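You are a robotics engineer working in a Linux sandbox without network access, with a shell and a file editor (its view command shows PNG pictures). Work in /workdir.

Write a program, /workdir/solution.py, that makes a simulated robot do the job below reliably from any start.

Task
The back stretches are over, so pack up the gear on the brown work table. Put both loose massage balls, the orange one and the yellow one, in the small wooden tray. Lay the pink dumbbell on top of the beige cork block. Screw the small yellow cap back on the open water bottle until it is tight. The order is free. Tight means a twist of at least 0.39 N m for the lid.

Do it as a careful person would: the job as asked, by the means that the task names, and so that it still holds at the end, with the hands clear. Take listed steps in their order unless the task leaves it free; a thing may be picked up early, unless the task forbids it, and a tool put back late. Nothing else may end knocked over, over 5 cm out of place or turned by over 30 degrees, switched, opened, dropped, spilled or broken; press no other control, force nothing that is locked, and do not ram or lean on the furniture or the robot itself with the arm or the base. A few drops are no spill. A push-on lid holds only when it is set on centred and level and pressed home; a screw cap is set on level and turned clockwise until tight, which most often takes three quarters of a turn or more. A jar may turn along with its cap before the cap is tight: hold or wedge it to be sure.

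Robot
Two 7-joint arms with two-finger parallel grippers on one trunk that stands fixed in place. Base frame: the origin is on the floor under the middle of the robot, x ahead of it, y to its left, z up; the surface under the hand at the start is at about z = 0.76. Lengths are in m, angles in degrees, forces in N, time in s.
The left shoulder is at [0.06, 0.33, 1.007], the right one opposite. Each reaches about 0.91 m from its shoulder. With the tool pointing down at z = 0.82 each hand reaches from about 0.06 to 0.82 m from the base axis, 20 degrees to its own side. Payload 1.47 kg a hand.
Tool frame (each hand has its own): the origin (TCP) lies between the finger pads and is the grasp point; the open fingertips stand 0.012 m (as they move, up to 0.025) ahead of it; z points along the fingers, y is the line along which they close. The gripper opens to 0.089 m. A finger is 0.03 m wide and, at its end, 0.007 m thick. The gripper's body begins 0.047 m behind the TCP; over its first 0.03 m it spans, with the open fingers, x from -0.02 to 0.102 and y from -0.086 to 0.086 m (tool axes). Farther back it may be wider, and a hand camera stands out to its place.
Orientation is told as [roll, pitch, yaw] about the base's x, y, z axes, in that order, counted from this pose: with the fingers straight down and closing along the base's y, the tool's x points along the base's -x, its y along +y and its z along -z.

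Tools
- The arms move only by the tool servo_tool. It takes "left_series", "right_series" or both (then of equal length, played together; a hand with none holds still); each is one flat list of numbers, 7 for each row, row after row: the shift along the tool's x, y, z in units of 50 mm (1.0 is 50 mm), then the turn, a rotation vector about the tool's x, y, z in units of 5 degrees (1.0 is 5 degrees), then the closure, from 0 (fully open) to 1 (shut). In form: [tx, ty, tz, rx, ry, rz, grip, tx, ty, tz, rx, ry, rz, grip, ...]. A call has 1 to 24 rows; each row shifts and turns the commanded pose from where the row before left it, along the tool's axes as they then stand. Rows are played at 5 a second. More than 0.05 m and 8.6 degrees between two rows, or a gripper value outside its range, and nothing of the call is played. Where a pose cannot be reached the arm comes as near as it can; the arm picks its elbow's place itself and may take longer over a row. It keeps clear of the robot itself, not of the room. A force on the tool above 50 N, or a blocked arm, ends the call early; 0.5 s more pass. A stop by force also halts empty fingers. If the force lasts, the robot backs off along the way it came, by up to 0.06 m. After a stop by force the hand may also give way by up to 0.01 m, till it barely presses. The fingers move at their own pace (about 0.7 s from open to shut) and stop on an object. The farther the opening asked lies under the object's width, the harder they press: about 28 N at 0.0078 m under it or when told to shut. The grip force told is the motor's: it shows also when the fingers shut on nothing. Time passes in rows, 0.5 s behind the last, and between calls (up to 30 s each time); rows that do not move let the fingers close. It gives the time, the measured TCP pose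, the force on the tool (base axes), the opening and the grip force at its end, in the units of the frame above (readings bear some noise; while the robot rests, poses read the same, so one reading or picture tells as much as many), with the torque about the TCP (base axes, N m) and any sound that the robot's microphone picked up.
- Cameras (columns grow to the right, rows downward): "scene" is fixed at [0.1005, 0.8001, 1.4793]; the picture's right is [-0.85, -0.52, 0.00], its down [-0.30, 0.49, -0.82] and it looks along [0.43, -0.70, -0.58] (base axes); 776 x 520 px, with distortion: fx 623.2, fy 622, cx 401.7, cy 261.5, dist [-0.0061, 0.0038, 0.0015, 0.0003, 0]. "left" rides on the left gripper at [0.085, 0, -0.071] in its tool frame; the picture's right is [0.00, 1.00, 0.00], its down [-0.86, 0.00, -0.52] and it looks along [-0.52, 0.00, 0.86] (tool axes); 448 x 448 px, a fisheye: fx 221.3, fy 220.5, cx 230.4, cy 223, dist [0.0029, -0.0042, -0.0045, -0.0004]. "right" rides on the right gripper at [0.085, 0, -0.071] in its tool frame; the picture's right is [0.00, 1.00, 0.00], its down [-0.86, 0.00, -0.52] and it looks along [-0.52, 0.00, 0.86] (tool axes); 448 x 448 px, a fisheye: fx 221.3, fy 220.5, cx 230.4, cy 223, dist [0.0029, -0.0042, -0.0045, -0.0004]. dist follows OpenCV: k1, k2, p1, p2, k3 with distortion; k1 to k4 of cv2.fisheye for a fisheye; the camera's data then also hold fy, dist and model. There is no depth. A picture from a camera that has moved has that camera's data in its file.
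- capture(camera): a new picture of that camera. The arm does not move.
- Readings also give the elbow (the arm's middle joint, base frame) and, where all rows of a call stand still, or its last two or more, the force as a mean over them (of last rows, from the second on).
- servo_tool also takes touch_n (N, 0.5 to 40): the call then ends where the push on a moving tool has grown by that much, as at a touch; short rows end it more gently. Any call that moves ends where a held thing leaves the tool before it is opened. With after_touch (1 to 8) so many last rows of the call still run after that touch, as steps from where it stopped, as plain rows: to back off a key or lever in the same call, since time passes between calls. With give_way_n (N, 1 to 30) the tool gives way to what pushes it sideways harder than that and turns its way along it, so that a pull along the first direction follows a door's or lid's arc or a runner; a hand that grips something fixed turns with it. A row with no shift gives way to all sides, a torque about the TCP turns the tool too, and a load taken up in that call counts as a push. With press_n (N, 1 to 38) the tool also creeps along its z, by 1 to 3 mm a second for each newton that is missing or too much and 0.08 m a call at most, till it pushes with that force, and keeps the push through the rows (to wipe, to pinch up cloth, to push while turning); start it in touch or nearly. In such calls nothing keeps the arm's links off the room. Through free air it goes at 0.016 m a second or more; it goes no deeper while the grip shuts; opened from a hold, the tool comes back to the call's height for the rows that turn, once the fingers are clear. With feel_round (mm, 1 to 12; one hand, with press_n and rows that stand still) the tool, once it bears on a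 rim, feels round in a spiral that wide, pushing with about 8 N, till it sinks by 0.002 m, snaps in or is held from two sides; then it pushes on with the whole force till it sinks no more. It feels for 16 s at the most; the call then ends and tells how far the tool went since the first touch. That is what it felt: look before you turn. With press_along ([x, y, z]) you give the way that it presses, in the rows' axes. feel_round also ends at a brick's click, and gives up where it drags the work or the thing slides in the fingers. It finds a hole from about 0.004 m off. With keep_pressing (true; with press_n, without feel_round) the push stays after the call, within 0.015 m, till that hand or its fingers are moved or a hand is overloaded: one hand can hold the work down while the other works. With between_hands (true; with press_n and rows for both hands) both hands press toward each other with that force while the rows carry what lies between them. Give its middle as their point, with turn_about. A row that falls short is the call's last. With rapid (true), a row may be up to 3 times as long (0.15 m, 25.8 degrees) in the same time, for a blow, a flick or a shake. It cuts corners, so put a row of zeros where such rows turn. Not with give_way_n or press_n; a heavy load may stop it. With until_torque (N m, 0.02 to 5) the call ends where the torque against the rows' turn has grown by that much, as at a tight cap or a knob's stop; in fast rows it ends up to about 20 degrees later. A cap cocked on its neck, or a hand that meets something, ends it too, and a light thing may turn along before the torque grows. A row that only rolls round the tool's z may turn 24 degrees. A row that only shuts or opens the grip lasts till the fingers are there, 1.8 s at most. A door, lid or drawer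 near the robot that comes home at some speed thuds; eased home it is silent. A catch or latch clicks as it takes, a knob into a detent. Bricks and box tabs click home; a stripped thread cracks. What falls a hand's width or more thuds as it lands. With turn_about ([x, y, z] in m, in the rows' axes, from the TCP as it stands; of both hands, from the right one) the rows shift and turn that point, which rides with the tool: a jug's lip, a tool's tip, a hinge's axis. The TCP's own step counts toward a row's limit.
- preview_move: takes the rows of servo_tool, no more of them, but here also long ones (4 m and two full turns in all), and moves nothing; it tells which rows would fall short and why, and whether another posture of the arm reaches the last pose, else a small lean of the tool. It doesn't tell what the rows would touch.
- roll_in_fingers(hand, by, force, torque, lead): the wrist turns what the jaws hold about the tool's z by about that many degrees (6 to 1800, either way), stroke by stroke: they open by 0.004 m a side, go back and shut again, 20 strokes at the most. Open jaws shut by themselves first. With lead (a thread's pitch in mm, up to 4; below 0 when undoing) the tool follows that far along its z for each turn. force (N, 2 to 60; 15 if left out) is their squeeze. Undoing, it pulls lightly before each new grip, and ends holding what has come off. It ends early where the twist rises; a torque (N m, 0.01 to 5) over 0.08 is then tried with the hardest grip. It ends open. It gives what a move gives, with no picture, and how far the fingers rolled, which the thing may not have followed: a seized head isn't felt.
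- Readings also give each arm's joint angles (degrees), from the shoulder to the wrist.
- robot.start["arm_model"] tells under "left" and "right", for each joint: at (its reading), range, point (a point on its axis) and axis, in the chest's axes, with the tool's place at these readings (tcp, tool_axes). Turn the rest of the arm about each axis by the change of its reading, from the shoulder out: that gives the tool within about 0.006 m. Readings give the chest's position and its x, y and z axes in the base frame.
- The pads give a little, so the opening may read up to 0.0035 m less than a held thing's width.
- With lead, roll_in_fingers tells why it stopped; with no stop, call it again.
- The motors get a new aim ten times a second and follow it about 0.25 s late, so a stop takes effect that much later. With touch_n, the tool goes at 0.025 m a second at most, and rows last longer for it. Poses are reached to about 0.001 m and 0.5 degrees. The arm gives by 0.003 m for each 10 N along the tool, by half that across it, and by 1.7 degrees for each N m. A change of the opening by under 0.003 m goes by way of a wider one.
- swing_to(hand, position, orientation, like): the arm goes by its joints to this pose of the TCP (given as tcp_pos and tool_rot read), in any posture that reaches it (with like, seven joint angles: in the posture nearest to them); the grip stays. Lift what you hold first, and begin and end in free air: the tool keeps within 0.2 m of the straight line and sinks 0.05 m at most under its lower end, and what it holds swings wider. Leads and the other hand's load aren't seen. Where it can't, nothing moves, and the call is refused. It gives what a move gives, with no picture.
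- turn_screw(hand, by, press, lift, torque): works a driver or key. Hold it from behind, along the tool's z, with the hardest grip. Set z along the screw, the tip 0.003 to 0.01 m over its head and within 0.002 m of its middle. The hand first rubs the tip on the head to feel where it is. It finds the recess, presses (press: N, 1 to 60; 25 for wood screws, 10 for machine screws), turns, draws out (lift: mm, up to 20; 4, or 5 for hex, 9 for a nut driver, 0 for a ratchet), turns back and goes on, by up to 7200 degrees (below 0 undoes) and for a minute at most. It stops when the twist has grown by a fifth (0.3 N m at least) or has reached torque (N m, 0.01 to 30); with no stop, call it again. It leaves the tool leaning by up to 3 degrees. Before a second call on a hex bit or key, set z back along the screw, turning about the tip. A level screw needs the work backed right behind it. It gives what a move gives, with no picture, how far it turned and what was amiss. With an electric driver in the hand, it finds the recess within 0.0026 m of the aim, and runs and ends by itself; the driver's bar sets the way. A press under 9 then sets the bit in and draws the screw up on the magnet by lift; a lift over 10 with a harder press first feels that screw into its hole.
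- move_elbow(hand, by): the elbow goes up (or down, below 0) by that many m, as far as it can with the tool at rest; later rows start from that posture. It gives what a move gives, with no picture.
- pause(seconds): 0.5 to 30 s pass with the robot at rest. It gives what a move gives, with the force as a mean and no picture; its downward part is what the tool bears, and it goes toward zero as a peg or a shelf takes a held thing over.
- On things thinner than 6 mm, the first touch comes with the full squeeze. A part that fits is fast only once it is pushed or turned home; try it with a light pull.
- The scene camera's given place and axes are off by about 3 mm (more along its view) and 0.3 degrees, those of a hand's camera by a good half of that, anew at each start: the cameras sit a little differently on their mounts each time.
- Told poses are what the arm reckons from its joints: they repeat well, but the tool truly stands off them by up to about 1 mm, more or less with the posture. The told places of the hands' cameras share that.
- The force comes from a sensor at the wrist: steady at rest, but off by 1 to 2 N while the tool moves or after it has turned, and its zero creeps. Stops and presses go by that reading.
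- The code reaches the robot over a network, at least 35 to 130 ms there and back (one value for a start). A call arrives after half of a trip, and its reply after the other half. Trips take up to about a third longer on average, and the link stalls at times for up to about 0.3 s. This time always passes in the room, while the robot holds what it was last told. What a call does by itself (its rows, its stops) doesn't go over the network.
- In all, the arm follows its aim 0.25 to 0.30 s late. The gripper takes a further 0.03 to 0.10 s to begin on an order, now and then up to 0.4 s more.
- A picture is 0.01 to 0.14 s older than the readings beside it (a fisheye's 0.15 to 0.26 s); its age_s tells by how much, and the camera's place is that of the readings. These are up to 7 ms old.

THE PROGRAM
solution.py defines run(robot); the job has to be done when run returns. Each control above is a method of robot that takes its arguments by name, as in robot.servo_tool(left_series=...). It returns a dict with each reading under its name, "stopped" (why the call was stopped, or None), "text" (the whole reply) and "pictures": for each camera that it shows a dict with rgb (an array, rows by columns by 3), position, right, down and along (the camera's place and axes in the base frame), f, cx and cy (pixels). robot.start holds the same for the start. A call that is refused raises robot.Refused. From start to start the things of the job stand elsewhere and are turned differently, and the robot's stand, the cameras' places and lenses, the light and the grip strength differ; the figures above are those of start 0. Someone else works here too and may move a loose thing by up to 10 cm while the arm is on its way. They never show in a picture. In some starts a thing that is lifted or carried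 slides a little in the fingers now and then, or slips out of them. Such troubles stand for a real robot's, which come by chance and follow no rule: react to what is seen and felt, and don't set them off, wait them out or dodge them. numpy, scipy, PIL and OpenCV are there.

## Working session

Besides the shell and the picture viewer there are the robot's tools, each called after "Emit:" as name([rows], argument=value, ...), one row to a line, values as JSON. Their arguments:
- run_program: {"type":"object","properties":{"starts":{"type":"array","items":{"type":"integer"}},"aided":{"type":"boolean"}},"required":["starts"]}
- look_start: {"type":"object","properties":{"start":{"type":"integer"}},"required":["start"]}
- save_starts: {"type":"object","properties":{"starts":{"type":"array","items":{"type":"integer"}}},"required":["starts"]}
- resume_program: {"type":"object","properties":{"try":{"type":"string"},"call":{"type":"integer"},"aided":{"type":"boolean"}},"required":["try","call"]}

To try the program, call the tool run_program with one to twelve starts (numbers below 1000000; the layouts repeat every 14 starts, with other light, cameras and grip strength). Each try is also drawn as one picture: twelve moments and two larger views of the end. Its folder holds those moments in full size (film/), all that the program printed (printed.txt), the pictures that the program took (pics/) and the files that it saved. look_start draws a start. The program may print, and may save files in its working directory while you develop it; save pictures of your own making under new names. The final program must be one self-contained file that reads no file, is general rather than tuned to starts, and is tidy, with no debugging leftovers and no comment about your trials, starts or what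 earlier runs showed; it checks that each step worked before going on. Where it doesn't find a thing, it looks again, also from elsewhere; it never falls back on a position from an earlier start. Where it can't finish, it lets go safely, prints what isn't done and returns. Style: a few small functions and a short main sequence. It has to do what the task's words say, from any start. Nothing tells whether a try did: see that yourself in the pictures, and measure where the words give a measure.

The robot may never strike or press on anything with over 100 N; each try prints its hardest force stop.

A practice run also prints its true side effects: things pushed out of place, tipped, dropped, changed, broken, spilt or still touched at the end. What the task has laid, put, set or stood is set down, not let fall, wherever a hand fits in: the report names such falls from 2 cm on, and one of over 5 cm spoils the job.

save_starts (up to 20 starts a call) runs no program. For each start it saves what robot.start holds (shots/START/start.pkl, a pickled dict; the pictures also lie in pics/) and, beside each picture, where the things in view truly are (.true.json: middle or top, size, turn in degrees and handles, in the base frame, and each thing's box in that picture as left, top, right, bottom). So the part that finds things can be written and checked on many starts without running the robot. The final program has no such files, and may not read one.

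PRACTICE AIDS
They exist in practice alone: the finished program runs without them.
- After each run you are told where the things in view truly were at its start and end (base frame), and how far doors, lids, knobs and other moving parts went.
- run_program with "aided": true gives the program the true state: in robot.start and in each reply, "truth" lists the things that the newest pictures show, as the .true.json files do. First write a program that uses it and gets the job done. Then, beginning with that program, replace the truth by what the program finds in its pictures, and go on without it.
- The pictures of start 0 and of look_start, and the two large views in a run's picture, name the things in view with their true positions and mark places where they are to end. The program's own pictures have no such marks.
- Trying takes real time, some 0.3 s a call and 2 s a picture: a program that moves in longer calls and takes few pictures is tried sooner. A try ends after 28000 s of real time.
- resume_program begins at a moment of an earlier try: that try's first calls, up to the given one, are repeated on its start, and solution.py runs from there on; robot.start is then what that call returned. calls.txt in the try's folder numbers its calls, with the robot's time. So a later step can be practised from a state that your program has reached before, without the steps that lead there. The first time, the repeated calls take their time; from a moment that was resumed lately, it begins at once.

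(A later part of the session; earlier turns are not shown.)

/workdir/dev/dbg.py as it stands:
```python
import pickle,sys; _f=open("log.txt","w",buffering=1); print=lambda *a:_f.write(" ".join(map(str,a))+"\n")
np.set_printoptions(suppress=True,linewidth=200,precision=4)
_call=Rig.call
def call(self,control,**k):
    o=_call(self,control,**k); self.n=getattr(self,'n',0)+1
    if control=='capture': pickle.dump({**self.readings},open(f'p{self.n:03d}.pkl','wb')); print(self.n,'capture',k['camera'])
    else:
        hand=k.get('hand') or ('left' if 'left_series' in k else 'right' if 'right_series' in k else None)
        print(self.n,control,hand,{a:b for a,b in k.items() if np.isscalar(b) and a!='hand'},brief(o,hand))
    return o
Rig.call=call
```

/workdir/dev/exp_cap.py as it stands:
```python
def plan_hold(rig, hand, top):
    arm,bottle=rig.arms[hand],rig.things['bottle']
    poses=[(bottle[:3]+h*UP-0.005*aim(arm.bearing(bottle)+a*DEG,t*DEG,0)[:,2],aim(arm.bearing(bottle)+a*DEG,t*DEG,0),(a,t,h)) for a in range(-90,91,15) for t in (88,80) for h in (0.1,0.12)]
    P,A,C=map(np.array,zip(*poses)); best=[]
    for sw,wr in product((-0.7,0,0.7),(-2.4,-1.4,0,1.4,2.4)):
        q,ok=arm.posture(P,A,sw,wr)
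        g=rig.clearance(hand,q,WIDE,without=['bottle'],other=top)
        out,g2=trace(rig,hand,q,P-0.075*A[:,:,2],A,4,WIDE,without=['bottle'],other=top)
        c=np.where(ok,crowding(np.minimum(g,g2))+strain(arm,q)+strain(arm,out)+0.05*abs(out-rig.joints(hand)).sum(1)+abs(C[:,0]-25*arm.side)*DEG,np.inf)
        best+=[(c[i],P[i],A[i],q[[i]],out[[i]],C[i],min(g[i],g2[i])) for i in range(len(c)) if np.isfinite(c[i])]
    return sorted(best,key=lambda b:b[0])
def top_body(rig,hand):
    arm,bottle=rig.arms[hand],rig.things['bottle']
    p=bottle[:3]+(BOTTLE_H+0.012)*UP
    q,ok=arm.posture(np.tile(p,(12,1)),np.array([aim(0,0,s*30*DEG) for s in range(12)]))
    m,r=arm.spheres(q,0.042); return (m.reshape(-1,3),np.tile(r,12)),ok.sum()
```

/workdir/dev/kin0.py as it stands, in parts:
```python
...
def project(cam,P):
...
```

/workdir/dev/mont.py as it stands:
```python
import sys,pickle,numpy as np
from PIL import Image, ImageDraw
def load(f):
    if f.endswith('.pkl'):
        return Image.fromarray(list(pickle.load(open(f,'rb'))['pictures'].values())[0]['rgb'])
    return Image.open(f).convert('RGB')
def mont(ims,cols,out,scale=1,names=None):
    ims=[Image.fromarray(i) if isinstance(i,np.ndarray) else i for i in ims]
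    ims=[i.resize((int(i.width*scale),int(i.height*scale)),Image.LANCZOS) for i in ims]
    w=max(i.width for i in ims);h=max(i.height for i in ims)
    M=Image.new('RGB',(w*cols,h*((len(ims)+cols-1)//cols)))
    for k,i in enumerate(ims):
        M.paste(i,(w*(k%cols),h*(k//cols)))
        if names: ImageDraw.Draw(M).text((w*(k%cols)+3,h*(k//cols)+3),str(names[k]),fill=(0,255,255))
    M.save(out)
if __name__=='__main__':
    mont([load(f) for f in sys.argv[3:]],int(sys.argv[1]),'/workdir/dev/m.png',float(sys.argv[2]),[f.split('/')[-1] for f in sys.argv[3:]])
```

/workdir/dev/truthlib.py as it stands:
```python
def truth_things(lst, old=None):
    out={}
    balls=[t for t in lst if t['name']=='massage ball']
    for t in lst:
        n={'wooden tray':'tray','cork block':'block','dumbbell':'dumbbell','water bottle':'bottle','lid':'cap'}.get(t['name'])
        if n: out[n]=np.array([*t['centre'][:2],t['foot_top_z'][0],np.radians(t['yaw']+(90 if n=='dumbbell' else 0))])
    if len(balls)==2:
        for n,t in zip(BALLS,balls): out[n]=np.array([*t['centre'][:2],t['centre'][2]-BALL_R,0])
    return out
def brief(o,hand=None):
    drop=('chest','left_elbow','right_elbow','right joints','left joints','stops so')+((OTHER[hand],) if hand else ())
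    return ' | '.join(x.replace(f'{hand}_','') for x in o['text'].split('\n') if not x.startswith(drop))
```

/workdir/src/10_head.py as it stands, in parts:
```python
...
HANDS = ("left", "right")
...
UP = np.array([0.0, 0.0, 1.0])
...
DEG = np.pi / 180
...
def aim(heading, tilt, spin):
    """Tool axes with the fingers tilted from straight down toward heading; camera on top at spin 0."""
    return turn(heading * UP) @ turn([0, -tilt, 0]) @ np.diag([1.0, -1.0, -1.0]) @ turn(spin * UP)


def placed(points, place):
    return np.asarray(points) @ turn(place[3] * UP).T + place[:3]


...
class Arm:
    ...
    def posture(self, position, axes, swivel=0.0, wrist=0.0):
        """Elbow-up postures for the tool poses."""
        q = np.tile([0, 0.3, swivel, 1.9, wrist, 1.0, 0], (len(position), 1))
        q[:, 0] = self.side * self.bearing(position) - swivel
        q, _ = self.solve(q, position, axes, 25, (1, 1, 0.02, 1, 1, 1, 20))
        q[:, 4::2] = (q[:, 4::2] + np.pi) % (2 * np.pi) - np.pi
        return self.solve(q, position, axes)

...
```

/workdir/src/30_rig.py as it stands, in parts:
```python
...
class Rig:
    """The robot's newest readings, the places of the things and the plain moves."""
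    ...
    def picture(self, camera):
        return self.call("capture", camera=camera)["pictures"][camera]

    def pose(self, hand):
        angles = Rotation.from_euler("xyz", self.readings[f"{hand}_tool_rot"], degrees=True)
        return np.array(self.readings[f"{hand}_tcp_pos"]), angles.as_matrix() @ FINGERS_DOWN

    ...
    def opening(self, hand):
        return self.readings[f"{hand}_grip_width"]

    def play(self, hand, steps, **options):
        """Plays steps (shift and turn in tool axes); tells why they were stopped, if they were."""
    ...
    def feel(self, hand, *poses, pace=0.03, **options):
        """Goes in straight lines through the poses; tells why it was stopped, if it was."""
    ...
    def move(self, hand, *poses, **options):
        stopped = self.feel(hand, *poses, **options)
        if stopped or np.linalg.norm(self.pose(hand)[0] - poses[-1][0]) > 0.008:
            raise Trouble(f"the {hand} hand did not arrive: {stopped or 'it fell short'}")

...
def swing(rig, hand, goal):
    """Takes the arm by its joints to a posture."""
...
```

Emit:
run_program(starts=[0], aided=true)

```text
start 0: the program ran to its end; ended at 94 s after 42 calls; force stops 0; side effects: water bottle is still touched; picture: runs/006_start0/film.png
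truly, at the start (base frame, m): massage ball middle [0.437, 0.127, 0.791], turned 27.0 degrees; wooden tray middle [0.89, -0.028, 0.774], turned -89.0 degrees; massage ball middle [0.869, -0.224, 0.791], turned 93.0 degrees; dumbbell middle [0.701, 0.261, 0.785], turned 45.0 degrees; cork block middle [0.508, 0.328, 0.798], turned 95.0 degrees; water bottle middle [0.55, 0.086, 0.866], turned -107.0 degrees; lid middle [0.52, -0.17, 0.766], turned -90.0 degrees; timer dial middle [0.453, -0.378, 0.843], turned to 0.0 degrees (shut 0.0, open 240.0); timer start button middle [0.383, -0.378, 0.83], slid to -0.0 (shut 0.0, open 0.002); hold timer middle [0.42, -0.38, 0.795], turned -180.0 degrees
truly, at the end (base frame, m): massage ball middle [0.437, 0.127, 0.791], turned 27.0 degrees; wooden tray middle [0.89, -0.028, 0.774], turned -89.0 degrees; massage ball middle [0.869, -0.224, 0.791], turned 93.0 degrees; dumbbell middle [0.701, 0.261, 0.785], turned 45.0 degrees; cork block middle [0.508, 0.328, 0.798], turned 95.0 degrees; water bottle middle [0.55, 0.086, 0.867], turned -107.0 degrees; lid middle [0.55, 0.086, 0.97], turned 28.0 degrees; dumbbell middle [0.92, 0.13, 0.792], turned -87.0 degrees
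truly, parts that move: timer dial turns from 0 (shut) to 240 (open) degrees: 0 at the start, 0 to 0 on the way, 0 at the end; timer start button slides from 0 (shut) to 2 (open) mm: -0 at the start, -0 to -0 on the way, -0 at the end; right massage head turns from 0 (shut) to 360 (open) degrees: 0 at the start, 0 to 0 on the way, 0 at the end; massager power button slides from 0 (shut) to 2 (open) mm: -0 at the start, -0 to -0 on the way, -0 at the end; left massage head turns from 0 (shut) to 360 (open) degrees: -0 at the start, -0 to -0 on the way, -0 at the end
```

```bash
cd /workdir; d=$(ls -d runs/*|tail -1); echo $d; tail -n +14 $d/log.txt | cut -c1-620
```

```text
runs/006_start0
14 servo_tool right {} time: 24.3 | tcp_pos: [0.5509, 0.0861, 1.0321] | tool_rot: [-0.1, 0.3, -139.7] | ft_force: [-0.1, 0.4, -0.2] | wrist_torque: [-0.06, -0.01, 0.01] | grip_width: 0.0311 | finger_force: 28.2 | joint angles: [34.3, 38.8, 11.4, 52.0, -7.1, 89.5, 3.0]
15 capture right
16 swing_to left {} time: 28.2 | tcp_pos: [0.4368, 0.3768, 1.0433] | tool_rot: [-58.7, 32.2, -162.0] | ft_force: [-0.8, 0.0, 0.6] | wrist_torque: [-0.13, 0.04, -0.09] | grip_width: 0.0887 | finger_force: 0.0 | joint angles: [-2.3, -7.4, 26.8, 127.7, -52.5, 93.7, 73.8]
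17 swing_to left {} time: 30.4 | tcp_pos: [0.4736, 0.0597, 0.9528] | tool_rot: [-0.1, 88.0, -161.5] | ft_force: [-0.5, -1.2, 0.6] | wrist_torque: [-0.11, 0.15, 0.15] | grip_width: 0.0887 | finger_force: 0.1 | joint angles: [12.7, 18.8, 51.0, 137.5, -104.3, 95.9, 147.5]
18 swing_to left {} time: 31.5 | tcp_pos: [0.4739, 0.0603, 0.8825] | tool_rot: [0.6, 88.1, -160.9] | ft_force: [-0.2, -0.4, 0.3] | wrist_torque: [-0.1, 0.09, 0.06] | grip_width: 0.0887 | finger_force: 0.1 | joint angles: [18.7, 32.8, 44.7, 135.4, -109.8, 104.0, 154.8]
19 capture left
20 servo_tool left {} time: 33.4 | tcp_pos: [0.546, 0.0851, 0.8803] | tool_rot: [-0.2, 88.1, -161.6] | ft_force: [-0.5, -0.8, 0.7] | wrist_torque: [-0.12, 0.16, 0.11] | grip_width: 0.0887 | finger_force: 0.0 | joint angles: [13.6, 33.3, 38.4, 131.4, -119.1, 96.3, 152.3]
21 capture left
22 servo_tool left {} time: 34.7 | tcp_pos: [0.5458, 0.0852, 0.8802] | tool_rot: [-0.5, 88.0, -161.9] | ft_force: [-0.4, -0.6, 0.4] | mean force: [-0.29, -0.6, 0.46] | wrist_torque: [-0.11, 0.11, 0.1] | grip_width: 0.07 | finger_force: 0.1 | joint angles: [13.6, 33.3, 38.4, 131.5, -119.1, 96.3, 152.3]
23 servo_tool left {} time: 36.5 | tcp_pos: [0.5456, 0.0847, 0.8805] | tool_rot: [0.2, 88.1, -161.3] | ft_force: [-0.9, -1.0, 0.3] | mean force: [-0.72, -1.03, 0.56] | wrist_torque: [-0.07, 0.08, 0.09] | grip_width: 0.0605 | finger_force: 27.1 | joint angles: [13.7, 33.3, 38.4, 131.5, -119.1, 96.4, 152.3]
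24 capture left
25 capture right
26 capture scene
27 servo_tool right {} time: 38.3 | tcp_pos: [0.5506, 0.0862, 1.0118] | tool_rot: [0.0, -0.1, -139.7] | ft_force: [-0.3, 0.2, -0.4] | wrist_torque: [-0.04, -0.04, 0.01] | grip_width: 0.0311 | finger_force: 27.8 | joint angles: [33.9, 38.0, 11.5, 56.6, -7.0, 86.0, 3.2]
28 capture right
29 capture left
30 servo_tool right {'touch_n': 3} time: 40.2 | tcp_pos: [0.5498, 0.0863, 0.9931] | tool_rot: [0.0, -0.2, -139.7] | ft_force: [0.1, 0.6, 0.5] | wrist_torque: [0.01, -0.02, -0.01] | grip_width: 0.0311 | finger_force: 28.4 | joint angles: [33.6, 37.3, 11.5, 60.9, -7.0, 82.6, 3.4] | stopped in row 2 (right hand): the force on the tool changed by as much as was asked; the commanded pose now lies on the row's line, as far along as the tool got
31 capture right
32 capture left
33 servo_tool right {'press_n': 6} time: 41.9 | tcp_pos: [0.5499, 0.0862, 0.9931] | tool_rot: [0.4, 0.0, -139.8] | ft_force: [-0.8, -0.4, 6.1] | mean force: [-0.27, 0.21, 4.85] | wrist_torque: [-0.29, -0.07, -0.01] | grip_width: 0.0317 | finger_force: 28.5 | joint angles: [33.8, 37.1, 11.4, 61.2, -7.3, 82.3, 3.6]
34 capture left
35 roll_in_fingers right {'by': 360, 'force': 20, 'torque': 0.5, 'lead': 3} time: 69.3 | tcp_pos: [0.55, 0.086, 0.9893] | tool_rot: [0.3, -0.8, -166.7] | ft_force: [-0.2, -0.3, 0.2] | mean force: [-0.12, -0.08, 0.2] | wrist_torque: [0.05, -0.02, 0.01] | grip_width: 0.0475 | finger_force: 0.0 | joint angles: [35.8, 37.9, 7.7, 60.1, -4.6, 83.2, 29.2] | fingers rolled: 262.0 | strokes: 4 | stopped: the twist at the wrist rose to the torque asked for
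36 capture left
37 roll_in_fingers right {'by': 360, 'force': 20, 'torque': 0.5, 'lead': 3} time: 81.6 | tcp_pos: [0.5499, 0.0865, 0.9897] | tool_rot: [0.0, -1.0, -170.2] | ft_force: [0.1, -0.3, 0.2] | mean force: [-0.04, -0.15, 0.16] | wrist_torque: [0.05, 0.02, 0.0] | grip_width: 0.0472 | finger_force: 0.0 | joint angles: [36.0, 38.0, 7.2, 59.8, -3.9, 83.3, 32.4] | fingers rolled: 1.0 | strokes: 2 | stopped: the twist at the wrist rose to the torque asked for
38 capture left
39 roll_in_fingers right {'by': 360, 'force': 20, 'torque': 0.5, 'lead': 3} time: 93.9 | tcp_pos: [0.5501, 0.0864, 0.9899] | tool_rot: [-0.1, -1.1, -175.1] | ft_force: [0.1, -0.2, 0.3] | mean force: [0.02, -0.13, 0.26] | wrist_torque: [0.04, 0.02, 0.01] | grip_width: 0.0472 | finger_force: 0.0 | joint angles: [36.3, 38.0, 6.5, 59.8, -3.3, 83.3, 37.0] | fingers rolled: 1.0 | strokes: 2 | stopped: the twist at the wrist rose to the torque asked for
40 capture left
41 capture right
42 capture scene
```

```bash
cd /workdir/runs/006_start0; python3 ../../dev/mont.py 3 1.1 p019.pkl p024.pkl p025.pkl p028.pkl p029.pkl p031.pkl p032.pkl p036.pkl p041.pkl; python3 -c "
import pickle
o=pickle.load(open('p036.pkl','rb')); print({k:v for k,v in o.items() if k not in ('pictures','arm_model','truth') and not k.startswith(('left','right'))})"; tail -8 calls.txt | cut -c1-300
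```

```text
{'stopped': None, 'text': 'taken', 'time': 69.3, 'chest position': [-0.0002, -0.0002, 1.0069], 'chest axes': [[1.0, 0.0, 0.0], [0.0, 1.0, 0.0], [0.0, 0.0, 1.0]], 'taken': '', 'stopped in row 3 (right hand)': "the force on the tool changed by as much as was asked; the commanded pose now lies on the row's line, as far along as the tool got", 'stopped in row 2 (right hand)': "the force on the tool changed by as much as was asked; the commanded pose now lies on the row's line, as far along as the tool got", 'fingers rolled': 262.0, 'strokes': 4}
35 69.3 s roll_in_fingers
36 69.3 s capture
37 81.6 s roll_in_fingers
38 81.6 s capture
39 93.9 s roll_in_fingers
40 94.0 s capture
41 94.0 s capture
42 94.1 s capture
```

View /workdir/dev/m.png

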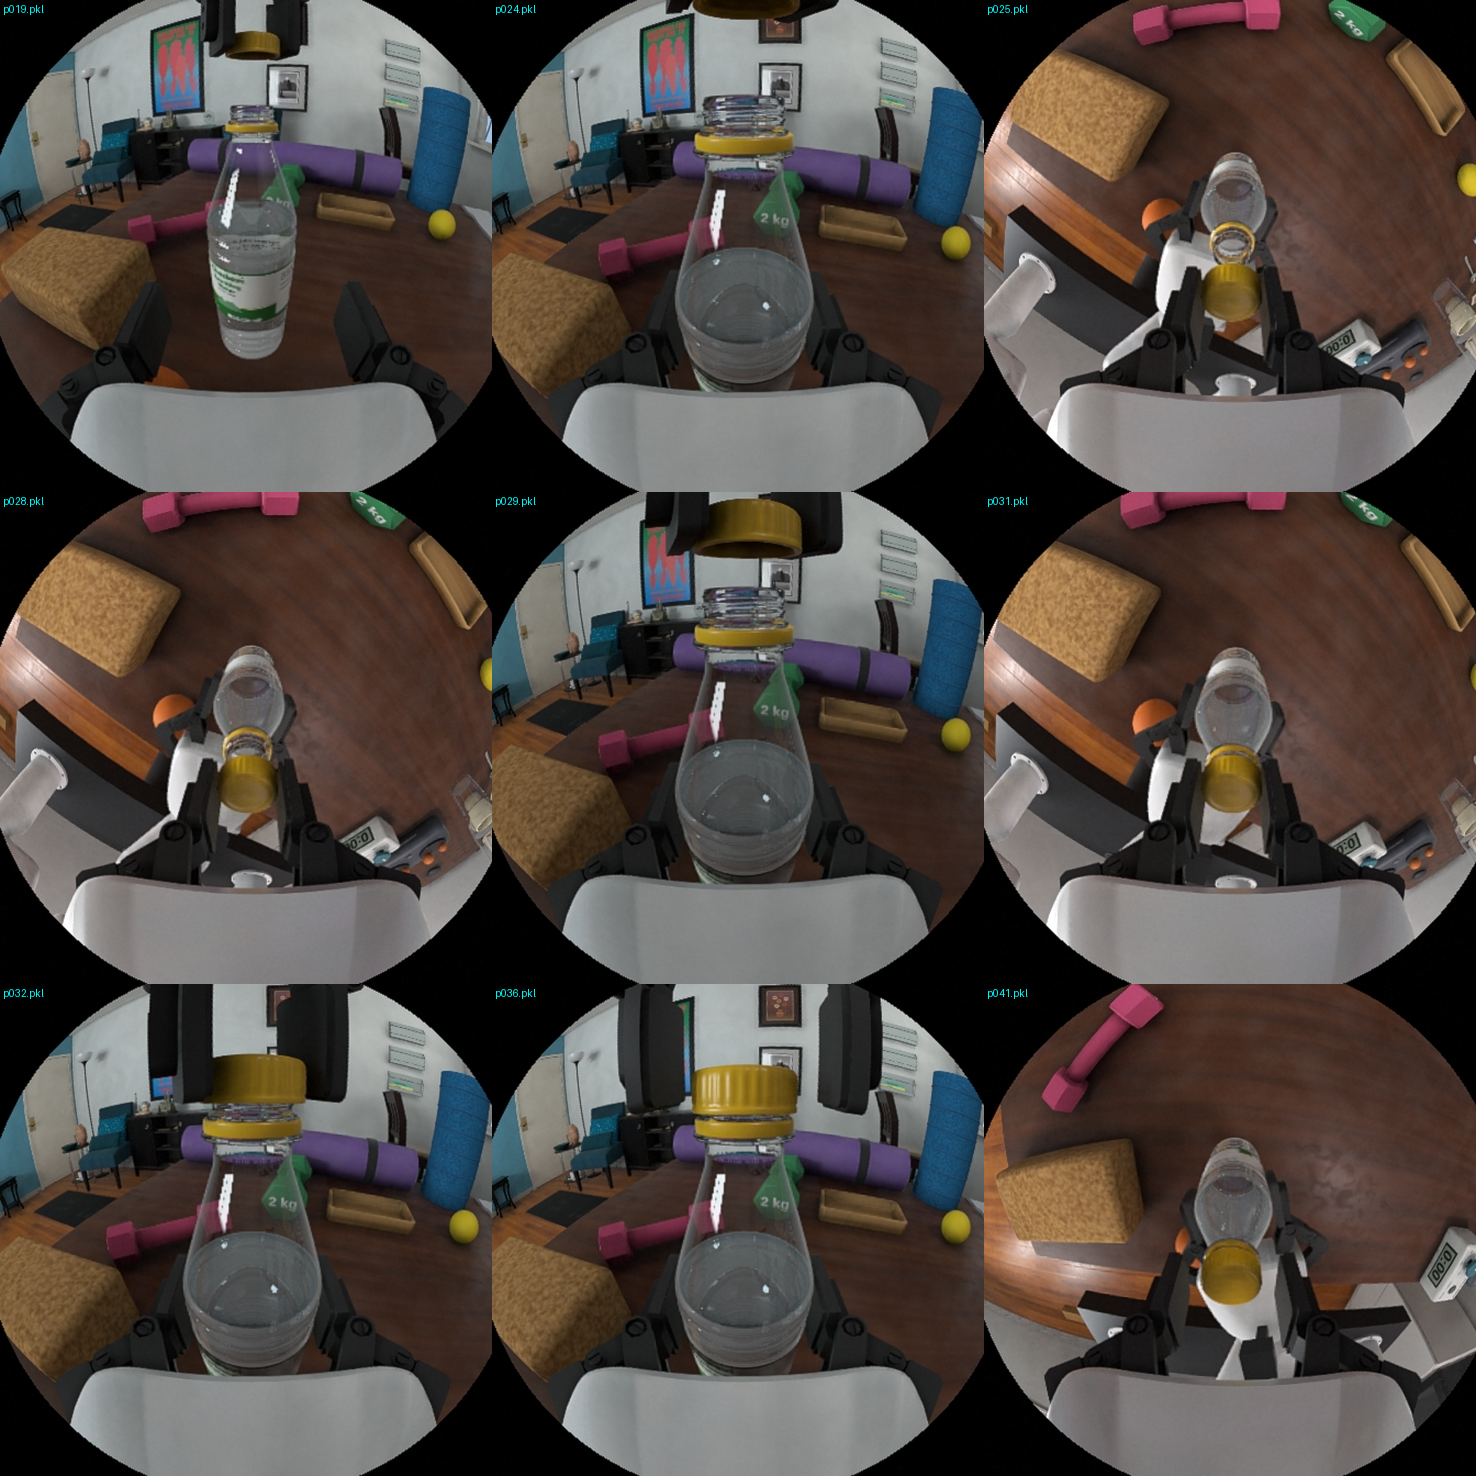

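```bash
cd /workdir; cat src/10_head.py src/30_rig.py dev/truthlib.py dev/exp_cap.py - > solution.py <<'E'
import pickle
np.set_printoptions(suppress=True,linewidth=200,precision=1)
def run(robot):
    robot.start.setdefault('arm_model',pickle.load(open('/workdir/shots/0/start.pkl','rb'))['arm_model'])
    rig=Rig(robot); rig.closure={h:1. for h in HANDS}; h='right'
    p,A=rig.pose(h); c=np.array([.55,.086,1.0])
    def st(): return (rig.pose(h)[0]-c)*1000, rig.readings['right_ft_force'], rig.opening(h)
    for d in (0,1):
      for off in (1,2,3,4,6):
        q=c+A[:,d]*off/1000
        rig.move(h,(q+0.008*UP,A))
        rig.feel(h,(q-0.02*UP,A),touch_n=3); a=st()
        rig.play(h,np.zeros((5,6)),press_n=6); b=st()
        print(d,off,*a,'|',*b)
        if off>=3:
            rig.picture('left')
            s=rig.play(h,np.zeros((5,6)),press_n=8,feel_round=5); print('   ',*st(),s,rig.readings['text'].split('chest axes')[1][55:])
        rig.move(h,(rig.pose(h)[0]*[1,1,0]+1.008*UP,A))
    rig.picture('left')
E
```

```text
(no output)
```

Emit:
resume_program(try="runs/006_start0", call=27, aided=true)

```text
start 0: the program crashed; ended at 70 s after 14 calls; force stops 0; side effects: water bottle is still touched; water bottle/cap is still touched; picture: runs/007_start0/film.png
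truly, at the start (base frame, m): massage ball middle [0.437, 0.127, 0.791], turned 27.0 degrees; wooden tray middle [0.89, -0.028, 0.774], turned -89.0 degrees; massage ball middle [0.869, -0.224, 0.791], turned 93.0 degrees; dumbbell middle [0.701, 0.261, 0.785], turned 45.0 degrees; cork block middle [0.508, 0.328, 0.798], turned 95.0 degrees; water bottle middle [0.55, 0.086, 0.866], turned -107.0 degrees; lid middle [0.52, -0.17, 0.766], turned -90.0 degrees; timer dial middle [0.453, -0.378, 0.843], turned to 0.0 degrees (shut 0.0, open 240.0); timer start button middle [0.383, -0.378, 0.83], slid to -0.0 (shut 0.0, open 0.002); hold timer middle [0.42, -0.38, 0.795], turned -180.0 degrees
truly, at the end (base frame, m): massage ball middle [0.437, 0.127, 0.791], turned 27.0 degrees; wooden tray middle [0.89, -0.028, 0.774], turned -89.0 degrees; massage ball middle [0.869, -0.224, 0.791], turned 93.0 degrees; dumbbell middle [0.701, 0.261, 0.785], turned 45.0 degrees; cork block middle [0.508, 0.328, 0.798], turned 95.0 degrees; water bottle middle [0.548, 0.083, 0.867], turned -107.0 degrees; lid middle [0.549, 0.08, 0.98], turned -69.0 degrees; dumbbell middle [0.92, 0.13, 0.792], turned -87.0 degrees
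truly, parts that move: timer dial turns from 0 (shut) to 240 (open) degrees: 0 at the start, 0 to 0 on the way, 0 at the end; timer start button slides from 0 (shut) to 2 (open) mm: -0 at the start, -0 to -0 on the way, -0 at the end; right massage head turns from 0 (shut) to 360 (open) degrees: 0 at the start, 0 to 0 on the way, 0 at the end; massager power button slides from 0 (shut) to 2 (open) mm: -0 at the start, -0 to -0 on the way, -0 at the end; left massage head turns from 0 (shut) to 360 (open) degrees: -0 at the start, -0 to -0 on the way, -0 at the end
0 1 [ 0.   0.8 -6.8] [-0.1, 0.2, 0.1] 0.0311 | [ 0.1  1.  -6.8] [0.4, 0.3, 5.6] 0.0311
0 2 [ 1.   1.4 -6.9] [-0.4, 0.1, 0.4] 0.0311 | [ 1.1  1.1 -6.9] [-2.0, -0.8, 6.9] 0.0311
0 3 [ 1.4  2.  -6.8] [-0.4, 0.0, 0.3] 0.0311 | [ 1.4  2.  -6.8] [0.0, -0.3, 6.3] 0.0311
    [ 0.  -3.  -6.8] [0.9, 8.3, 7.8] 0.0311 None .0001, 1.0]]
Traceback (most recent call last):
  File "solution.py", line 430, in run
    rig.move(h,(rig.pose(h)[0]*[1,1,0]+1.008*UP,A))
    ~~~~~~~~^^^^^^^^^^^^^^^^^^^^^^^^^^^^^^^^^^^^^^^
  File "solution.py", line 240, in move
    raise Trouble(f"the {hand} hand did not arrive: {stopped or 'it fell short'}")
<run_path>.Trouble: the right hand did not arrive: it fell short
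```

```bash
cd /workdir; python3 - <<'E'
s=open('solution.py').read()
i=s.index("    for d in (0,1):")
s=s[:i]+'''    for d in (0,1):
      for off in (3,4,5,7,-3,-4,-5):
        q=c+A[:,d]*off/1000
        rig.feel(h,(q+0.008*UP,A))
        rig.feel(h,(q-0.02*UP,A),touch_n=3); a=st()
        rig.play(h,np.zeros((5,6)),press_n=6); b=st()
        print(d,off,(a[0]@A)[:2],*a,'|',*b)
        if off in(5,7): rig.picture('left')
        rig.feel(h,(rig.pose(h)[0]*[1,1,0]+1.008*UP,A))
    rig.picture('left')
'''
open('solution.py','w').write(s)
E
```

```text
(no output)
```

Emit:
resume_program(try="runs/006_start0", call=27, aided=true)

```text
start 0: the program ran to its end; ended at 105 s after 61 calls; force stops 0; side effects: water bottle is still touched; water bottle/cap is still touched; picture: runs/008_start0/film.png
truly, at the start (base frame, m): massage ball middle [0.437, 0.127, 0.791], turned 27.0 degrees; wooden tray middle [0.89, -0.028, 0.774], turned -89.0 degrees; massage ball middle [0.869, -0.224, 0.791], turned 93.0 degrees; dumbbell middle [0.701, 0.261, 0.785], turned 45.0 degrees; cork block middle [0.508, 0.328, 0.798], turned 95.0 degrees; water bottle middle [0.55, 0.086, 0.866], turned -107.0 degrees; lid middle [0.52, -0.17, 0.766], turned -90.0 degrees; timer dial middle [0.453, -0.378, 0.843], turned to 0.0 degrees (shut 0.0, open 240.0); timer start button middle [0.383, -0.378, 0.83], slid to -0.0 (shut 0.0, open 0.002); hold timer middle [0.42, -0.38, 0.795], turned -180.0 degrees
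truly, at the end (base frame, m): massage ball middle [0.437, 0.127, 0.791], turned 27.0 degrees; wooden tray middle [0.89, -0.028, 0.774], turned -89.0 degrees; massage ball middle [0.869, -0.224, 0.791], turned 93.0 degrees; dumbbell middle [0.701, 0.261, 0.785], turned 45.0 degrees; cork block middle [0.508, 0.328, 0.798], turned 95.0 degrees; water bottle middle [0.55, 0.086, 0.867], turned -107.0 degrees; lid middle [0.547, 0.089, 0.983], turned -69.0 degrees; dumbbell middle [0.92, 0.13, 0.792], turned -87.0 degrees
truly, parts that move: timer dial turns from 0 (shut) to 240 (open) degrees: 0 at the start, 0 to 0 on the way, 0 at the end; timer start button slides from 0 (shut) to 2 (open) mm: -0 at the start, -0 to -0 on the way, -0 at the end
0 3 [2.6 0.6] [ 2.4  1.2 -0.3] [0.0, 0.0, 0.2] 0.0311 | [ 2.3  1.3 -0.4] [-0.5, -0.8, 6.5] 0.0311
0 4 [ 4.2 -0.3] [ 3.   2.9 -0.5] [0.0, 0.1, 0.5] 0.0311 | [ 3.1  3.1 -0.5] [-0.7, -0.8, 6.3] 0.0311
0 5 [4.8 0.9] [ 4.2  2.4 -0.7] [-0.1, 0.0, 0.3] 0.0311 | [ 4.4  2.9 -0.7] [-0.9, -1.0, 6.2] 0.0311
0 7 [6.7 0.1] [ 5.2  4.3 -0.7] [0.0, 0.0, 0.6] 0.0311 | [ 5.3  4.4 -0.7] [-0.9, -0.7, 6.6] 0.0311
0 -3 [-2.6  0.3] [-1.8 -1.9 -0.6] [0.0, -0.3, 0.8] 0.0311 | [-1.6 -1.4 -0.7] [-0.8, -1.1, 6.4] 0.0311
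0 -4 [-3.6  0.5] [-2.4 -2.7 -0.5] [-0.1, -0.4, 0.3] 0.0311 | [-2.  -2.1 -0.8] [-1.2, -1.3, 6.5] 0.0311
0 -5 [-4.7  0.1] [-3.5 -3.1 -0.5] [0.0, 0.1, 0.6] 0.0311 | [-3.2 -2.7 -0.6] [-0.8, -1.0, 6.1] 0.0311
1 3 [0.5 2.9] [ 2.3 -1.9 -0.4] [0.2, 0.1, 0.5] 0.0311 | [ 2.4 -1.7 -0.4] [-0.7, -0.8, 6.1] 0.0311
1 4 [0.2 3.6] [ 2.5 -2.6 -0.4] [-0.2, -0.1, 0.6] 0.0311 | [ 2.6 -2.5 -0.5] [-0.7, -0.7, 6.2] 0.0311
1 5 [0.4 5.2] [ 3.6 -3.7 -0.4] [0.0, -0.1, 0.5] 0.0311 | [ 3.8 -3.4 -0.5] [-0.7, -1.0, 6.4] 0.0311
1 7 [-0.1  6.6] [ 4.2 -5.1 -0.5] [-0.1, 0.3, 0.5] 0.0311 | [ 4.4 -5.  -0.6] [-0.9, -1.0, 6.4] 0.0311
1 -3 [-0.8 -2.6] [-2.3  1.5 -0.6] [-0.1, 0.2, 0.3] 0.0311 | [-1.6  2.2 -0.4] [-1.4, -0.7, 6.0] 0.0311
1 -4 [-0.3 -4. ] [-2.8  2.9 -0.5] [-0.2, -0.2, 0.2] 0.0311 | [-2.6  2.8 -0.5] [0.0, -0.4, 6.0] 0.0311
1 -5 [-0.2 -4.7] [-3.2  3.4 -0.4] [-0.2, -0.1, 0.3] 0.0311 | [-3.   3.7 -0.5] [-1.0, -1.0, 6.5] 0.0311
```

```bash
cd /workdir; cat src/10_head.py src/30_rig.py dev/truthlib.py dev/dbg.py - > solution.py <<'E'
def run(robot):
    rig=Rig(robot)
    for h in HANDS:
        arm=rig.arms[h]; p=np.array([0.68,-0.22*arm.side,1.16])
        swing(rig,h,arm.posture(p[None],aim(0,40*DEG,0)[None])[0])
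    for c in ('left','right','scene'): rig.picture(c)
    pickle.dump(robot.start,open('start.pkl','wb'))
E
```

```text
(no output)
```

Emit:
run_program(starts=[3,6,9,11,13,16], aided=true)

```text
start 3: the program ran to its end; ended at 8 s after 5 calls; force stops 0; side effects: none; picture: runs/009_start3/film.png
truly, at the start (base frame, m): massage ball middle [0.405, -0.167, 0.791], turned -176.0 degrees; wooden tray middle [0.774, -0.109, 0.774], turned -137.0 degrees; massage ball middle [0.655, -0.373, 0.791], turned 29.0 degrees; dumbbell middle [0.832, 0.232, 0.785], turned -135.0 degrees; cork block middle [0.418, 0.217, 0.798], turned 88.0 degrees; water bottle middle [0.601, 0.072, 0.866], turned -97.0 degrees; timer dial middle [0.453, -0.428, 0.843], turned to 0.0 degrees (shut 0.0, open 240.0); timer start button middle [0.383, -0.428, 0.83], slid to -0.0 (shut 0.0, open 0.002)
truly, at the end (base frame, m): massage ball middle [0.405, -0.167, 0.791], turned -176.0 degrees; wooden tray middle [0.774, -0.109, 0.774], turned -137.0 degrees; massage ball middle [0.655, -0.373, 0.791], turned 29.0 degrees; dumbbell middle [0.832, 0.232, 0.785], turned -135.0 degrees; cork block middle [0.418, 0.217, 0.798], turned 88.0 degrees; water bottle middle [0.601, 0.072, 0.866], turned -97.0 degrees; lid middle [0.52, -0.22, 0.766], turned -90.0 degrees; timer dial middle [0.453, -0.428, 0.843], turned to 0.0 degrees (shut 0.0, open 240.0)
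truly, parts that move: timer dial turns from 0 (shut) to 240 (open) degrees: 0 at the start, 0 to 0 on the way, 0 at the end; timer start button slides from 0 (shut) to 2 (open) mm: -0 at the start, -0 to -0 on the way, -0 at the end

start 6: the program ran to its end; ended at 8 s after 5 calls; force stops 0; side effects: none; picture: runs/009_start6/film.png
truly, at the start (base frame, m): massage ball middle [0.502, 0.071, 0.791], turned -177.0 degrees; wooden tray middle [0.687, -0.01, 0.774], turned 163.0 degrees; massage ball middle [0.558, -0.421, 0.791], turned 87.0 degrees; dumbbell middle [0.825, 0.325, 0.785], turned 54.0 degrees; cork block middle [0.489, 0.306, 0.798], turned 128.0 degrees; water bottle middle [0.405, -0.258, 0.866], turned 161.0 degrees; timer start button middle [0.383, -0.428, 0.83], slid to -0.0 (shut 0.0, open 0.002); timer dial middle [0.453, -0.428, 0.843], turned to 0.0 degrees (shut 0.0, open 240.0); lid middle [0.52, -0.22, 0.766], turned -90.0 degrees; hold timer middle [0.42, -0.43, 0.795], turned 180.0 degrees
truly, at the end (base frame, m): massage ball middle [0.502, 0.071, 0.791], turned -177.0 degrees; wooden tray middle [0.687, -0.01, 0.774], turned 163.0 degrees; massage ball middle [0.558, -0.421, 0.791], turned 87.0 degrees; dumbbell middle [0.825, 0.325, 0.785], turned 54.0 degrees; cork block middle [0.489, 0.306, 0.798], turned 128.0 degrees; water bottle middle [0.405, -0.258, 0.866], turned 161.0 degrees; lid middle [0.52, -0.22, 0.766], turned -90.0 degrees; timer dial middle [0.453, -0.428, 0.843], turned to 0.0 degrees (shut 0.0, open 240.0)
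truly, parts that move: timer start button slides from 0 (shut) to 2 (open) mm: -0 at the start, -0 to -0 on the way, -0 at the end; timer dial turns from 0 (shut) to 240 (open) degrees: 0 at the start, 0 to 0 on the way, 0 at the end

start 9: the program ran to its end; ended at 8 s after 5 calls; force stops 0; side effects: none; picture: runs/009_start9/film.png
truly, at the start (base frame, m): massage ball middle [0.438, 0.016, 0.791], turned 27.0 degrees; wooden tray middle [0.853, -0.168, 0.774], turned 164.0 degrees; massage ball middle [0.695, -0.024, 0.791], turned -105.0 degrees; dumbbell middle [0.616, 0.121, 0.785], turned -15.0 degrees; cork block middle [0.394, 0.304, 0.798], turned 96.0 degrees; water bottle middle [0.451, -0.16, 0.866], turned 99.0 degrees; timer start button middle [0.383, -0.378, 0.83], slid to -0.0 (shut 0.0, open 0.002); timer dial middle [0.453, -0.378, 0.843], turned to 0.0 degrees (shut 0.0, open 240.0); hold timer middle [0.42, -0.38, 0.795], turned 180.0 degrees; lid middle [0.52, -0.17, 0.766], turned -90.0 degrees
truly, at the end (base frame, m): massage ball middle [0.438, 0.016, 0.791], turned 27.0 degrees; wooden tray middle [0.853, -0.168, 0.774], turned 164.0 degrees; massage ball middle [0.695, -0.024, 0.791], turned -105.0 degrees; dumbbell middle [0.616, 0.121, 0.785], turned -15.0 degrees; cork block middle [0.394, 0.304, 0.798], turned 96.0 degrees; water bottle middle [0.451, -0.16, 0.866], turned 99.0 degrees; timer dial middle [0.453, -0.378, 0.843], turned to 0.0 degrees (shut 0.0, open 240.0); lid middle [0.52, -0.17, 0.766], turned -90.0 degrees; dumbbell middle [0.92, 0.13, 0.792], turned -87.0 degrees
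truly, parts that move: timer start button slides from 0 (shut) to 2 (open) mm: -0 at the start, -0 to -0 on the way, -0 at the end; timer dial turns from 0 (shut) to 240 (open) degrees: 0 at the start, 0 to 0 on the way, 0 at the end

start 11: the program ran to its end; ended at 9 s after 5 calls; force stops 0; side effects: none; picture: runs/009_start11/film.png
truly, at the start (base frame, m): massage ball middle [0.517, -0.077, 0.791], turned -166.0 degrees; wooden tray middle [0.898, -0.049, 0.774], turned 161.0 degrees; massage ball middle [0.495, -0.291, 0.791], turned -96.0 degrees; dumbbell middle [0.684, -0.073, 0.785], turned -127.0 degrees; cork block middle [0.523, 0.098, 0.798], turned 169.0 degrees; water bottle middle [0.591, -0.341, 0.866], turned 46.0 degrees; timer start button middle [0.383, -0.428, 0.83], slid to -0.0 (shut 0.0, open 0.002); timer dial middle [0.453, -0.428, 0.843], turned to 0.0 degrees (shut 0.0, open 240.0); lid middle [0.52, -0.22, 0.766], turned -90.0 degrees
truly, at the end (base frame, m): massage ball middle [0.517, -0.077, 0.791], turned -166.0 degrees; wooden tray middle [0.898, -0.049, 0.774], turned 161.0 degrees; massage ball middle [0.495, -0.291, 0.791], turned -96.0 degrees; dumbbell middle [0.684, -0.073, 0.785], turned -127.0 degrees; cork block middle [0.523, 0.098, 0.798], turned 169.0 degrees; water bottle middle [0.591, -0.341, 0.866], turned 46.0 degrees; lid middle [0.52, -0.22, 0.766], turned -90.0 degrees; timer dial middle [0.453, -0.428, 0.843], turned to 0.0 degrees (shut 0.0, open 240.0)
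truly, parts that move: timer start button slides from 0 (shut) to 2 (open) mm: -0 at the start, -0 to -0 on the way, -0 at the end; timer dial turns from 0 (shut) to 240 (open) degrees: 0 at the start, 0 to 0 on the way, 0 at the end

start 13: the program ran to its end; ended at 8 s after 5 calls; force stops 0; side effects: none; picture: runs/009_start13/film.png
truly, at the start (base frame, m): massage ball middle [0.426, 0.014, 0.791], turned 122.0 degrees; wooden tray middle [0.686, -0.184, 0.774], turned -111.0 degrees; massage ball middle [0.792, -0.332, 0.791], turned 89.0 degrees; dumbbell middle [0.754, 0.236, 0.785], turned 159.0 degrees; cork block middle [0.504, 0.325, 0.798], turned -103.0 degrees; water bottle middle [0.483, -0.21, 0.866], turned -108.0 degrees; timer start button middle [0.433, -0.378, 0.83], slid to -0.0 (shut 0.0, open 0.002); timer dial middle [0.503, -0.378, 0.843], turned to 0.0 degrees (shut 0.0, open 240.0)
truly, at the end (base frame, m): massage ball middle [0.426, 0.014, 0.791], turned 122.0 degrees; wooden tray middle [0.686, -0.184, 0.774], turned -111.0 degrees; massage ball middle [0.792, -0.332, 0.791], turned 89.0 degrees; dumbbell middle [0.754, 0.236, 0.785], turned 159.0 degrees; cork block middle [0.504, 0.325, 0.798], turned -103.0 degrees; water bottle middle [0.483, -0.21, 0.866], turned -108.0 degrees; timer dial middle [0.503, -0.378, 0.843], turned to 0.0 degrees (shut 0.0, open 240.0); lid middle [0.57, -0.17, 0.766], turned -90.0 degrees; timer start button middle [0.433, -0.378, 0.83], slid to -0.0 (shut 0.0, open 0.002)
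truly, parts that move: timer start button slides from 0 (shut) to 2 (open) mm: -0 at the start, -0 to -0 on the way, -0 at the end; timer dial turns from 0 (shut) to 240 (open) degrees: 0 at the start, 0 to 0 on the way, 0 at the end

start 16: the program ran to its end; ended at 8 s after 5 calls; force stops 0; side effects: none; picture: runs/009_start16/film.png
truly, at the start (base frame, m): massage ball middle [0.734, -0.075, 0.791], turned 113.0 degrees; wooden tray middle [0.833, -0.282, 0.774], turned 174.0 degrees; massage ball middle [0.526, -0.08, 0.791], turned 120.0 degrees; dumbbell middle [0.516, 0.056, 0.785], turned -109.0 degrees; cork block middle [0.62, 0.259, 0.798], turned -29.0 degrees; water bottle middle [0.401, -0.115, 0.866], turned 91.0 degrees; timer start button middle [0.383, -0.428, 0.83], slid to -0.0 (shut 0.0, open 0.002); timer dial middle [0.453, -0.428, 0.843], turned to 0.0 degrees (shut 0.0, open 240.0); lid middle [0.52, -0.22, 0.766], turned -90.0 degrees; hold timer middle [0.42, -0.43, 0.795], turned 180.0 degrees
truly, at the end (base frame, m): massage ball middle [0.734, -0.075, 0.791], turned 113.0 degrees; wooden tray middle [0.833, -0.282, 0.774], turned 174.0 degrees; massage ball middle [0.526, -0.08, 0.791], turned 120.0 degrees; dumbbell middle [0.516, 0.056, 0.785], turned -109.0 degrees; cork block middle [0.62, 0.259, 0.798], turned -29.0 degrees; water bottle middle [0.401, -0.115, 0.866], turned 91.0 degrees; lid middle [0.52, -0.22, 0.766], turned -90.0 degrees; timer dial middle [0.453, -0.428, 0.843], turned to 0.0 degrees (shut 0.0, open 240.0)
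truly, parts that move: timer start button slides from 0 (shut) to 2 (open) mm: -0 at the start, -0 to -0 on the way, -0 at the end; timer dial turns from 0 (shut) to 240 (open) degrees: 0 at the start, 0 to 0 on the way, 0 at the end
```

Emit:
save_starts(starts=[20,21,22,23,24,25,26,27,28,29,30,31,32,33,34,35,36,37,38,39])

```text
shots/20: start.pkl, pics/000_scene.true.json, pics/000_right.true.json, pics/000_left.true.json
shots/21: start.pkl, pics/000_scene.true.json, pics/000_right.true.json, pics/000_left.true.json
shots/22: start.pkl, pics/000_scene.true.json, pics/000_right.true.json, pics/000_left.true.json
shots/23: start.pkl, pics/000_scene.true.json, pics/000_right.true.json, pics/000_left.true.json
shots/24: start.pkl, pics/000_scene.true.json, pics/000_right.true.json, pics/000_left.true.json
shots/25: start.pkl, pics/000_scene.true.json, pics/000_right.true.json, pics/000_left.true.json
shots/26: start.pkl, pics/000_scene.true.json, pics/000_right.true.json, pics/000_left.true.json
shots/27: start.pkl, pics/000_scene.true.json, pics/000_right.true.json, pics/000_left.true.json
shots/28: start.pkl, pics/000_scene.true.json, pics/000_right.true.json, pics/000_left.true.json
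shots/29: start.pkl, pics/000_scene.true.json, pics/000_right.true.json, pics/000_left.true.json
shots/30: start.pkl, pics/000_scene.true.json, pics/000_right.true.json, pics/000_left.true.json
shots/31: start.pkl, pics/000_scene.true.json, pics/000_right.true.json, pics/000_left.true.json
shots/32: start.pkl, pics/000_scene.true.json, pics/000_right.true.json, pics/000_left.true.json
shots/33: start.pkl, pics/000_scene.true.json, pics/000_right.true.json, pics/000_left.true.json
shots/34: start.pkl, pics/000_scene.true.json, pics/000_right.true.json, pics/000_left.true.json
shots/35: start.pkl, pics/000_scene.true.json, pics/000_right.true.json, pics/000_left.true.json
shots/36: start.pkl, pics/000_scene.true.json, pics/000_right.true.json, pics/000_left.true.json
shots/37: start.pkl, pics/000_scene.true.json, pics/000_right.true.json, pics/000_left.true.json
shots/38: start.pkl, pics/000_scene.true.json, pics/000_right.true.json, pics/000_left.true.json
shots/39: start.pkl, pics/000_scene.true.json, pics/000_right.true.json, pics/000_left.true.json
```

```bash
cd /workdir; cat > dev/colors.py <<'E'
import sys; sys.path.insert(0,'dev')
exec(open('src/10_head.py').read()); exec(open('dev/truthlib.py').read())
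from kin0 import project; from mont import mont
import pickle,json
np.set_printoptions(suppress=True,linewidth=200,precision=2)
rng=np.random.default_rng(0)
res={}
for s in range(40):
    st=pickle.load(open(f'shots/{s}/start.pkl','rb')); T=truth_things(json.load(open(f'shots/{s}/pics/000_scene.true.json'))['things'])
    for c,cam in st['pictures'].items():
        hsv=cv2.cvtColor(cv2.GaussianBlur(cam['rgb'].astype(np.float32)/255,(0,0),0.7),cv2.COLOR_RGB2HSV); hsv[...,0]=(hsv[...,0]+90)%360-90
        u=lambda a,b,z:np.c_[rng.uniform(-a,a,60),rng.uniform(-b,b,60),[z]*60]
        pts={'orange ball':u(.015,.015,.0315),'yellow ball':u(.015,.015,.0315),'tray':u(.07,.04,.014),'block':u(.1,.05,.076),'dumbbell':u(.08,.008,.025),'cap':u(.006,.006,.01)}
        pts={n:placed(p,T[n]) for n,p in pts.items() if n in T}
        pts['table']=u(.2,.35,0)+[.55,0,.76]; pts['floor']=u(.3,.15,0)+[.4,1.3,0]
        for n,p in pts.items():
            uv=np.round(project(cam,p)).astype(int); H,W=hsv.shape[:2]
            ok=(uv[:,0]>0)&(uv[:,0]<W)&(uv[:,1]>0)&(uv[:,1]<(H if c=='scene' else 255))
            if c!='scene': ok&=np.hypot(*(uv-224).T)<215
            if ok.mean()>.5: res.setdefault((n,c=='scene'),[]).append(np.median(hsv[uv[ok,1],uv[ok,0]],0))
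for k,v in sorted(res.items()):
    v=np.array(v); print(k,len(v),*[np.percentile(v[:,i],[0,10,50,90,100]) for i in range(3)])
ims=[pickle.load(open(f'runs/009_start{s}/p00{k}.pkl','rb'))['pictures'][c]['rgb'] for k,c in((4,'right'),(3,'left')) for s in (3,6,11)]
mont(ims,3,'dev/m.png',1.1)
E
python3 dev/colors.py
```

```text
('block', False) 73 [28.63 29.55 31.54 33.44 35.84] [0.5  0.53 0.57 0.61 0.63] [0.38 0.46 0.58 0.68 0.77]
('block', True) 40 [26.97 29.72 31.23 33.58 33.87] [0.53 0.55 0.58 0.61 0.64] [0.49 0.54 0.63 0.7  0.73]
('cap', False) 56 [  9.71  41.13  44.2   49.94 205.96] [0.08 0.66 0.8  0.83 0.86] [0.34 0.63 0.89 1.   1.  ]
('cap', True) 28 [39.82 41.48 43.36 50.97 55.03] [0.36 0.61 0.75 0.83 0.83] [0.48 0.72 0.92 0.99 1.  ]
('dumbbell', False) 13 [-19.59 -16.58 -15.53 -13.67 -13.41] [0.6  0.61 0.62 0.63 0.64] [0.46 0.47 0.55 0.68 0.73]
('dumbbell', True) 40 [-21.15 -19.1  -15.68 -12.03  -9.78] [0.57 0.59 0.61 0.63 0.65] [0.47 0.56 0.72 0.85 0.99]
('floor', False) 59 [17.23 21.22 23.44 25.43 31.22] [0.42 0.51 0.64 0.71 0.76] [0.28 0.37 0.55 0.67 0.75]
('floor', True) 18 [14.53 19.39 21.9  25.67 32.43] [0.38 0.42 0.57 0.65 0.69] [0.29 0.33 0.5  0.66 0.7 ]
('orange ball', False) 70 [19.72 20.59 21.75 22.85 24.29] [0.74 0.77 0.8  0.83 0.84] [0.46 0.55 0.69 0.86 0.99]
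('orange ball', True) 40 [18.89 20.79 22.02 23.36 24.44] [0.76 0.78 0.8  0.82 0.84] [0.42 0.57 0.76 0.91 1.  ]
('table', False) 80 [16.62 17.96 19.34 21.36 23.06] [0.45 0.49 0.55 0.59 0.63] [0.22 0.25 0.31 0.39 0.43]
('table', True) 40 [16.09 17.49 19.11 20.68 22.33] [0.41 0.43 0.51 0.57 0.61] [0.26 0.28 0.35 0.42 0.44]
('tray', False) 12 [29.12 30.09 31.61 32.69 32.78] [0.51 0.54 0.57 0.6  0.63] [0.33 0.34 0.45 0.56 0.6 ]
('tray', True) 40 [26.66 29.39 30.93 32.75 33.09] [0.43 0.47 0.55 0.6  0.63] [0.34 0.4  0.52 0.66 0.77]
('yellow ball', False) 31 [41.62 46.62 49.19 51.9  53.6 ] [0.63 0.76 0.81 0.83 0.84] [0.56 0.58 0.75 0.9  0.99]
('yellow ball', True) 40 [45.04 46.52 49.46 51.76 59.88] [0.64 0.77 0.8  0.82 0.84] [0.47 0.61 0.81 0.95 1.  ]
```

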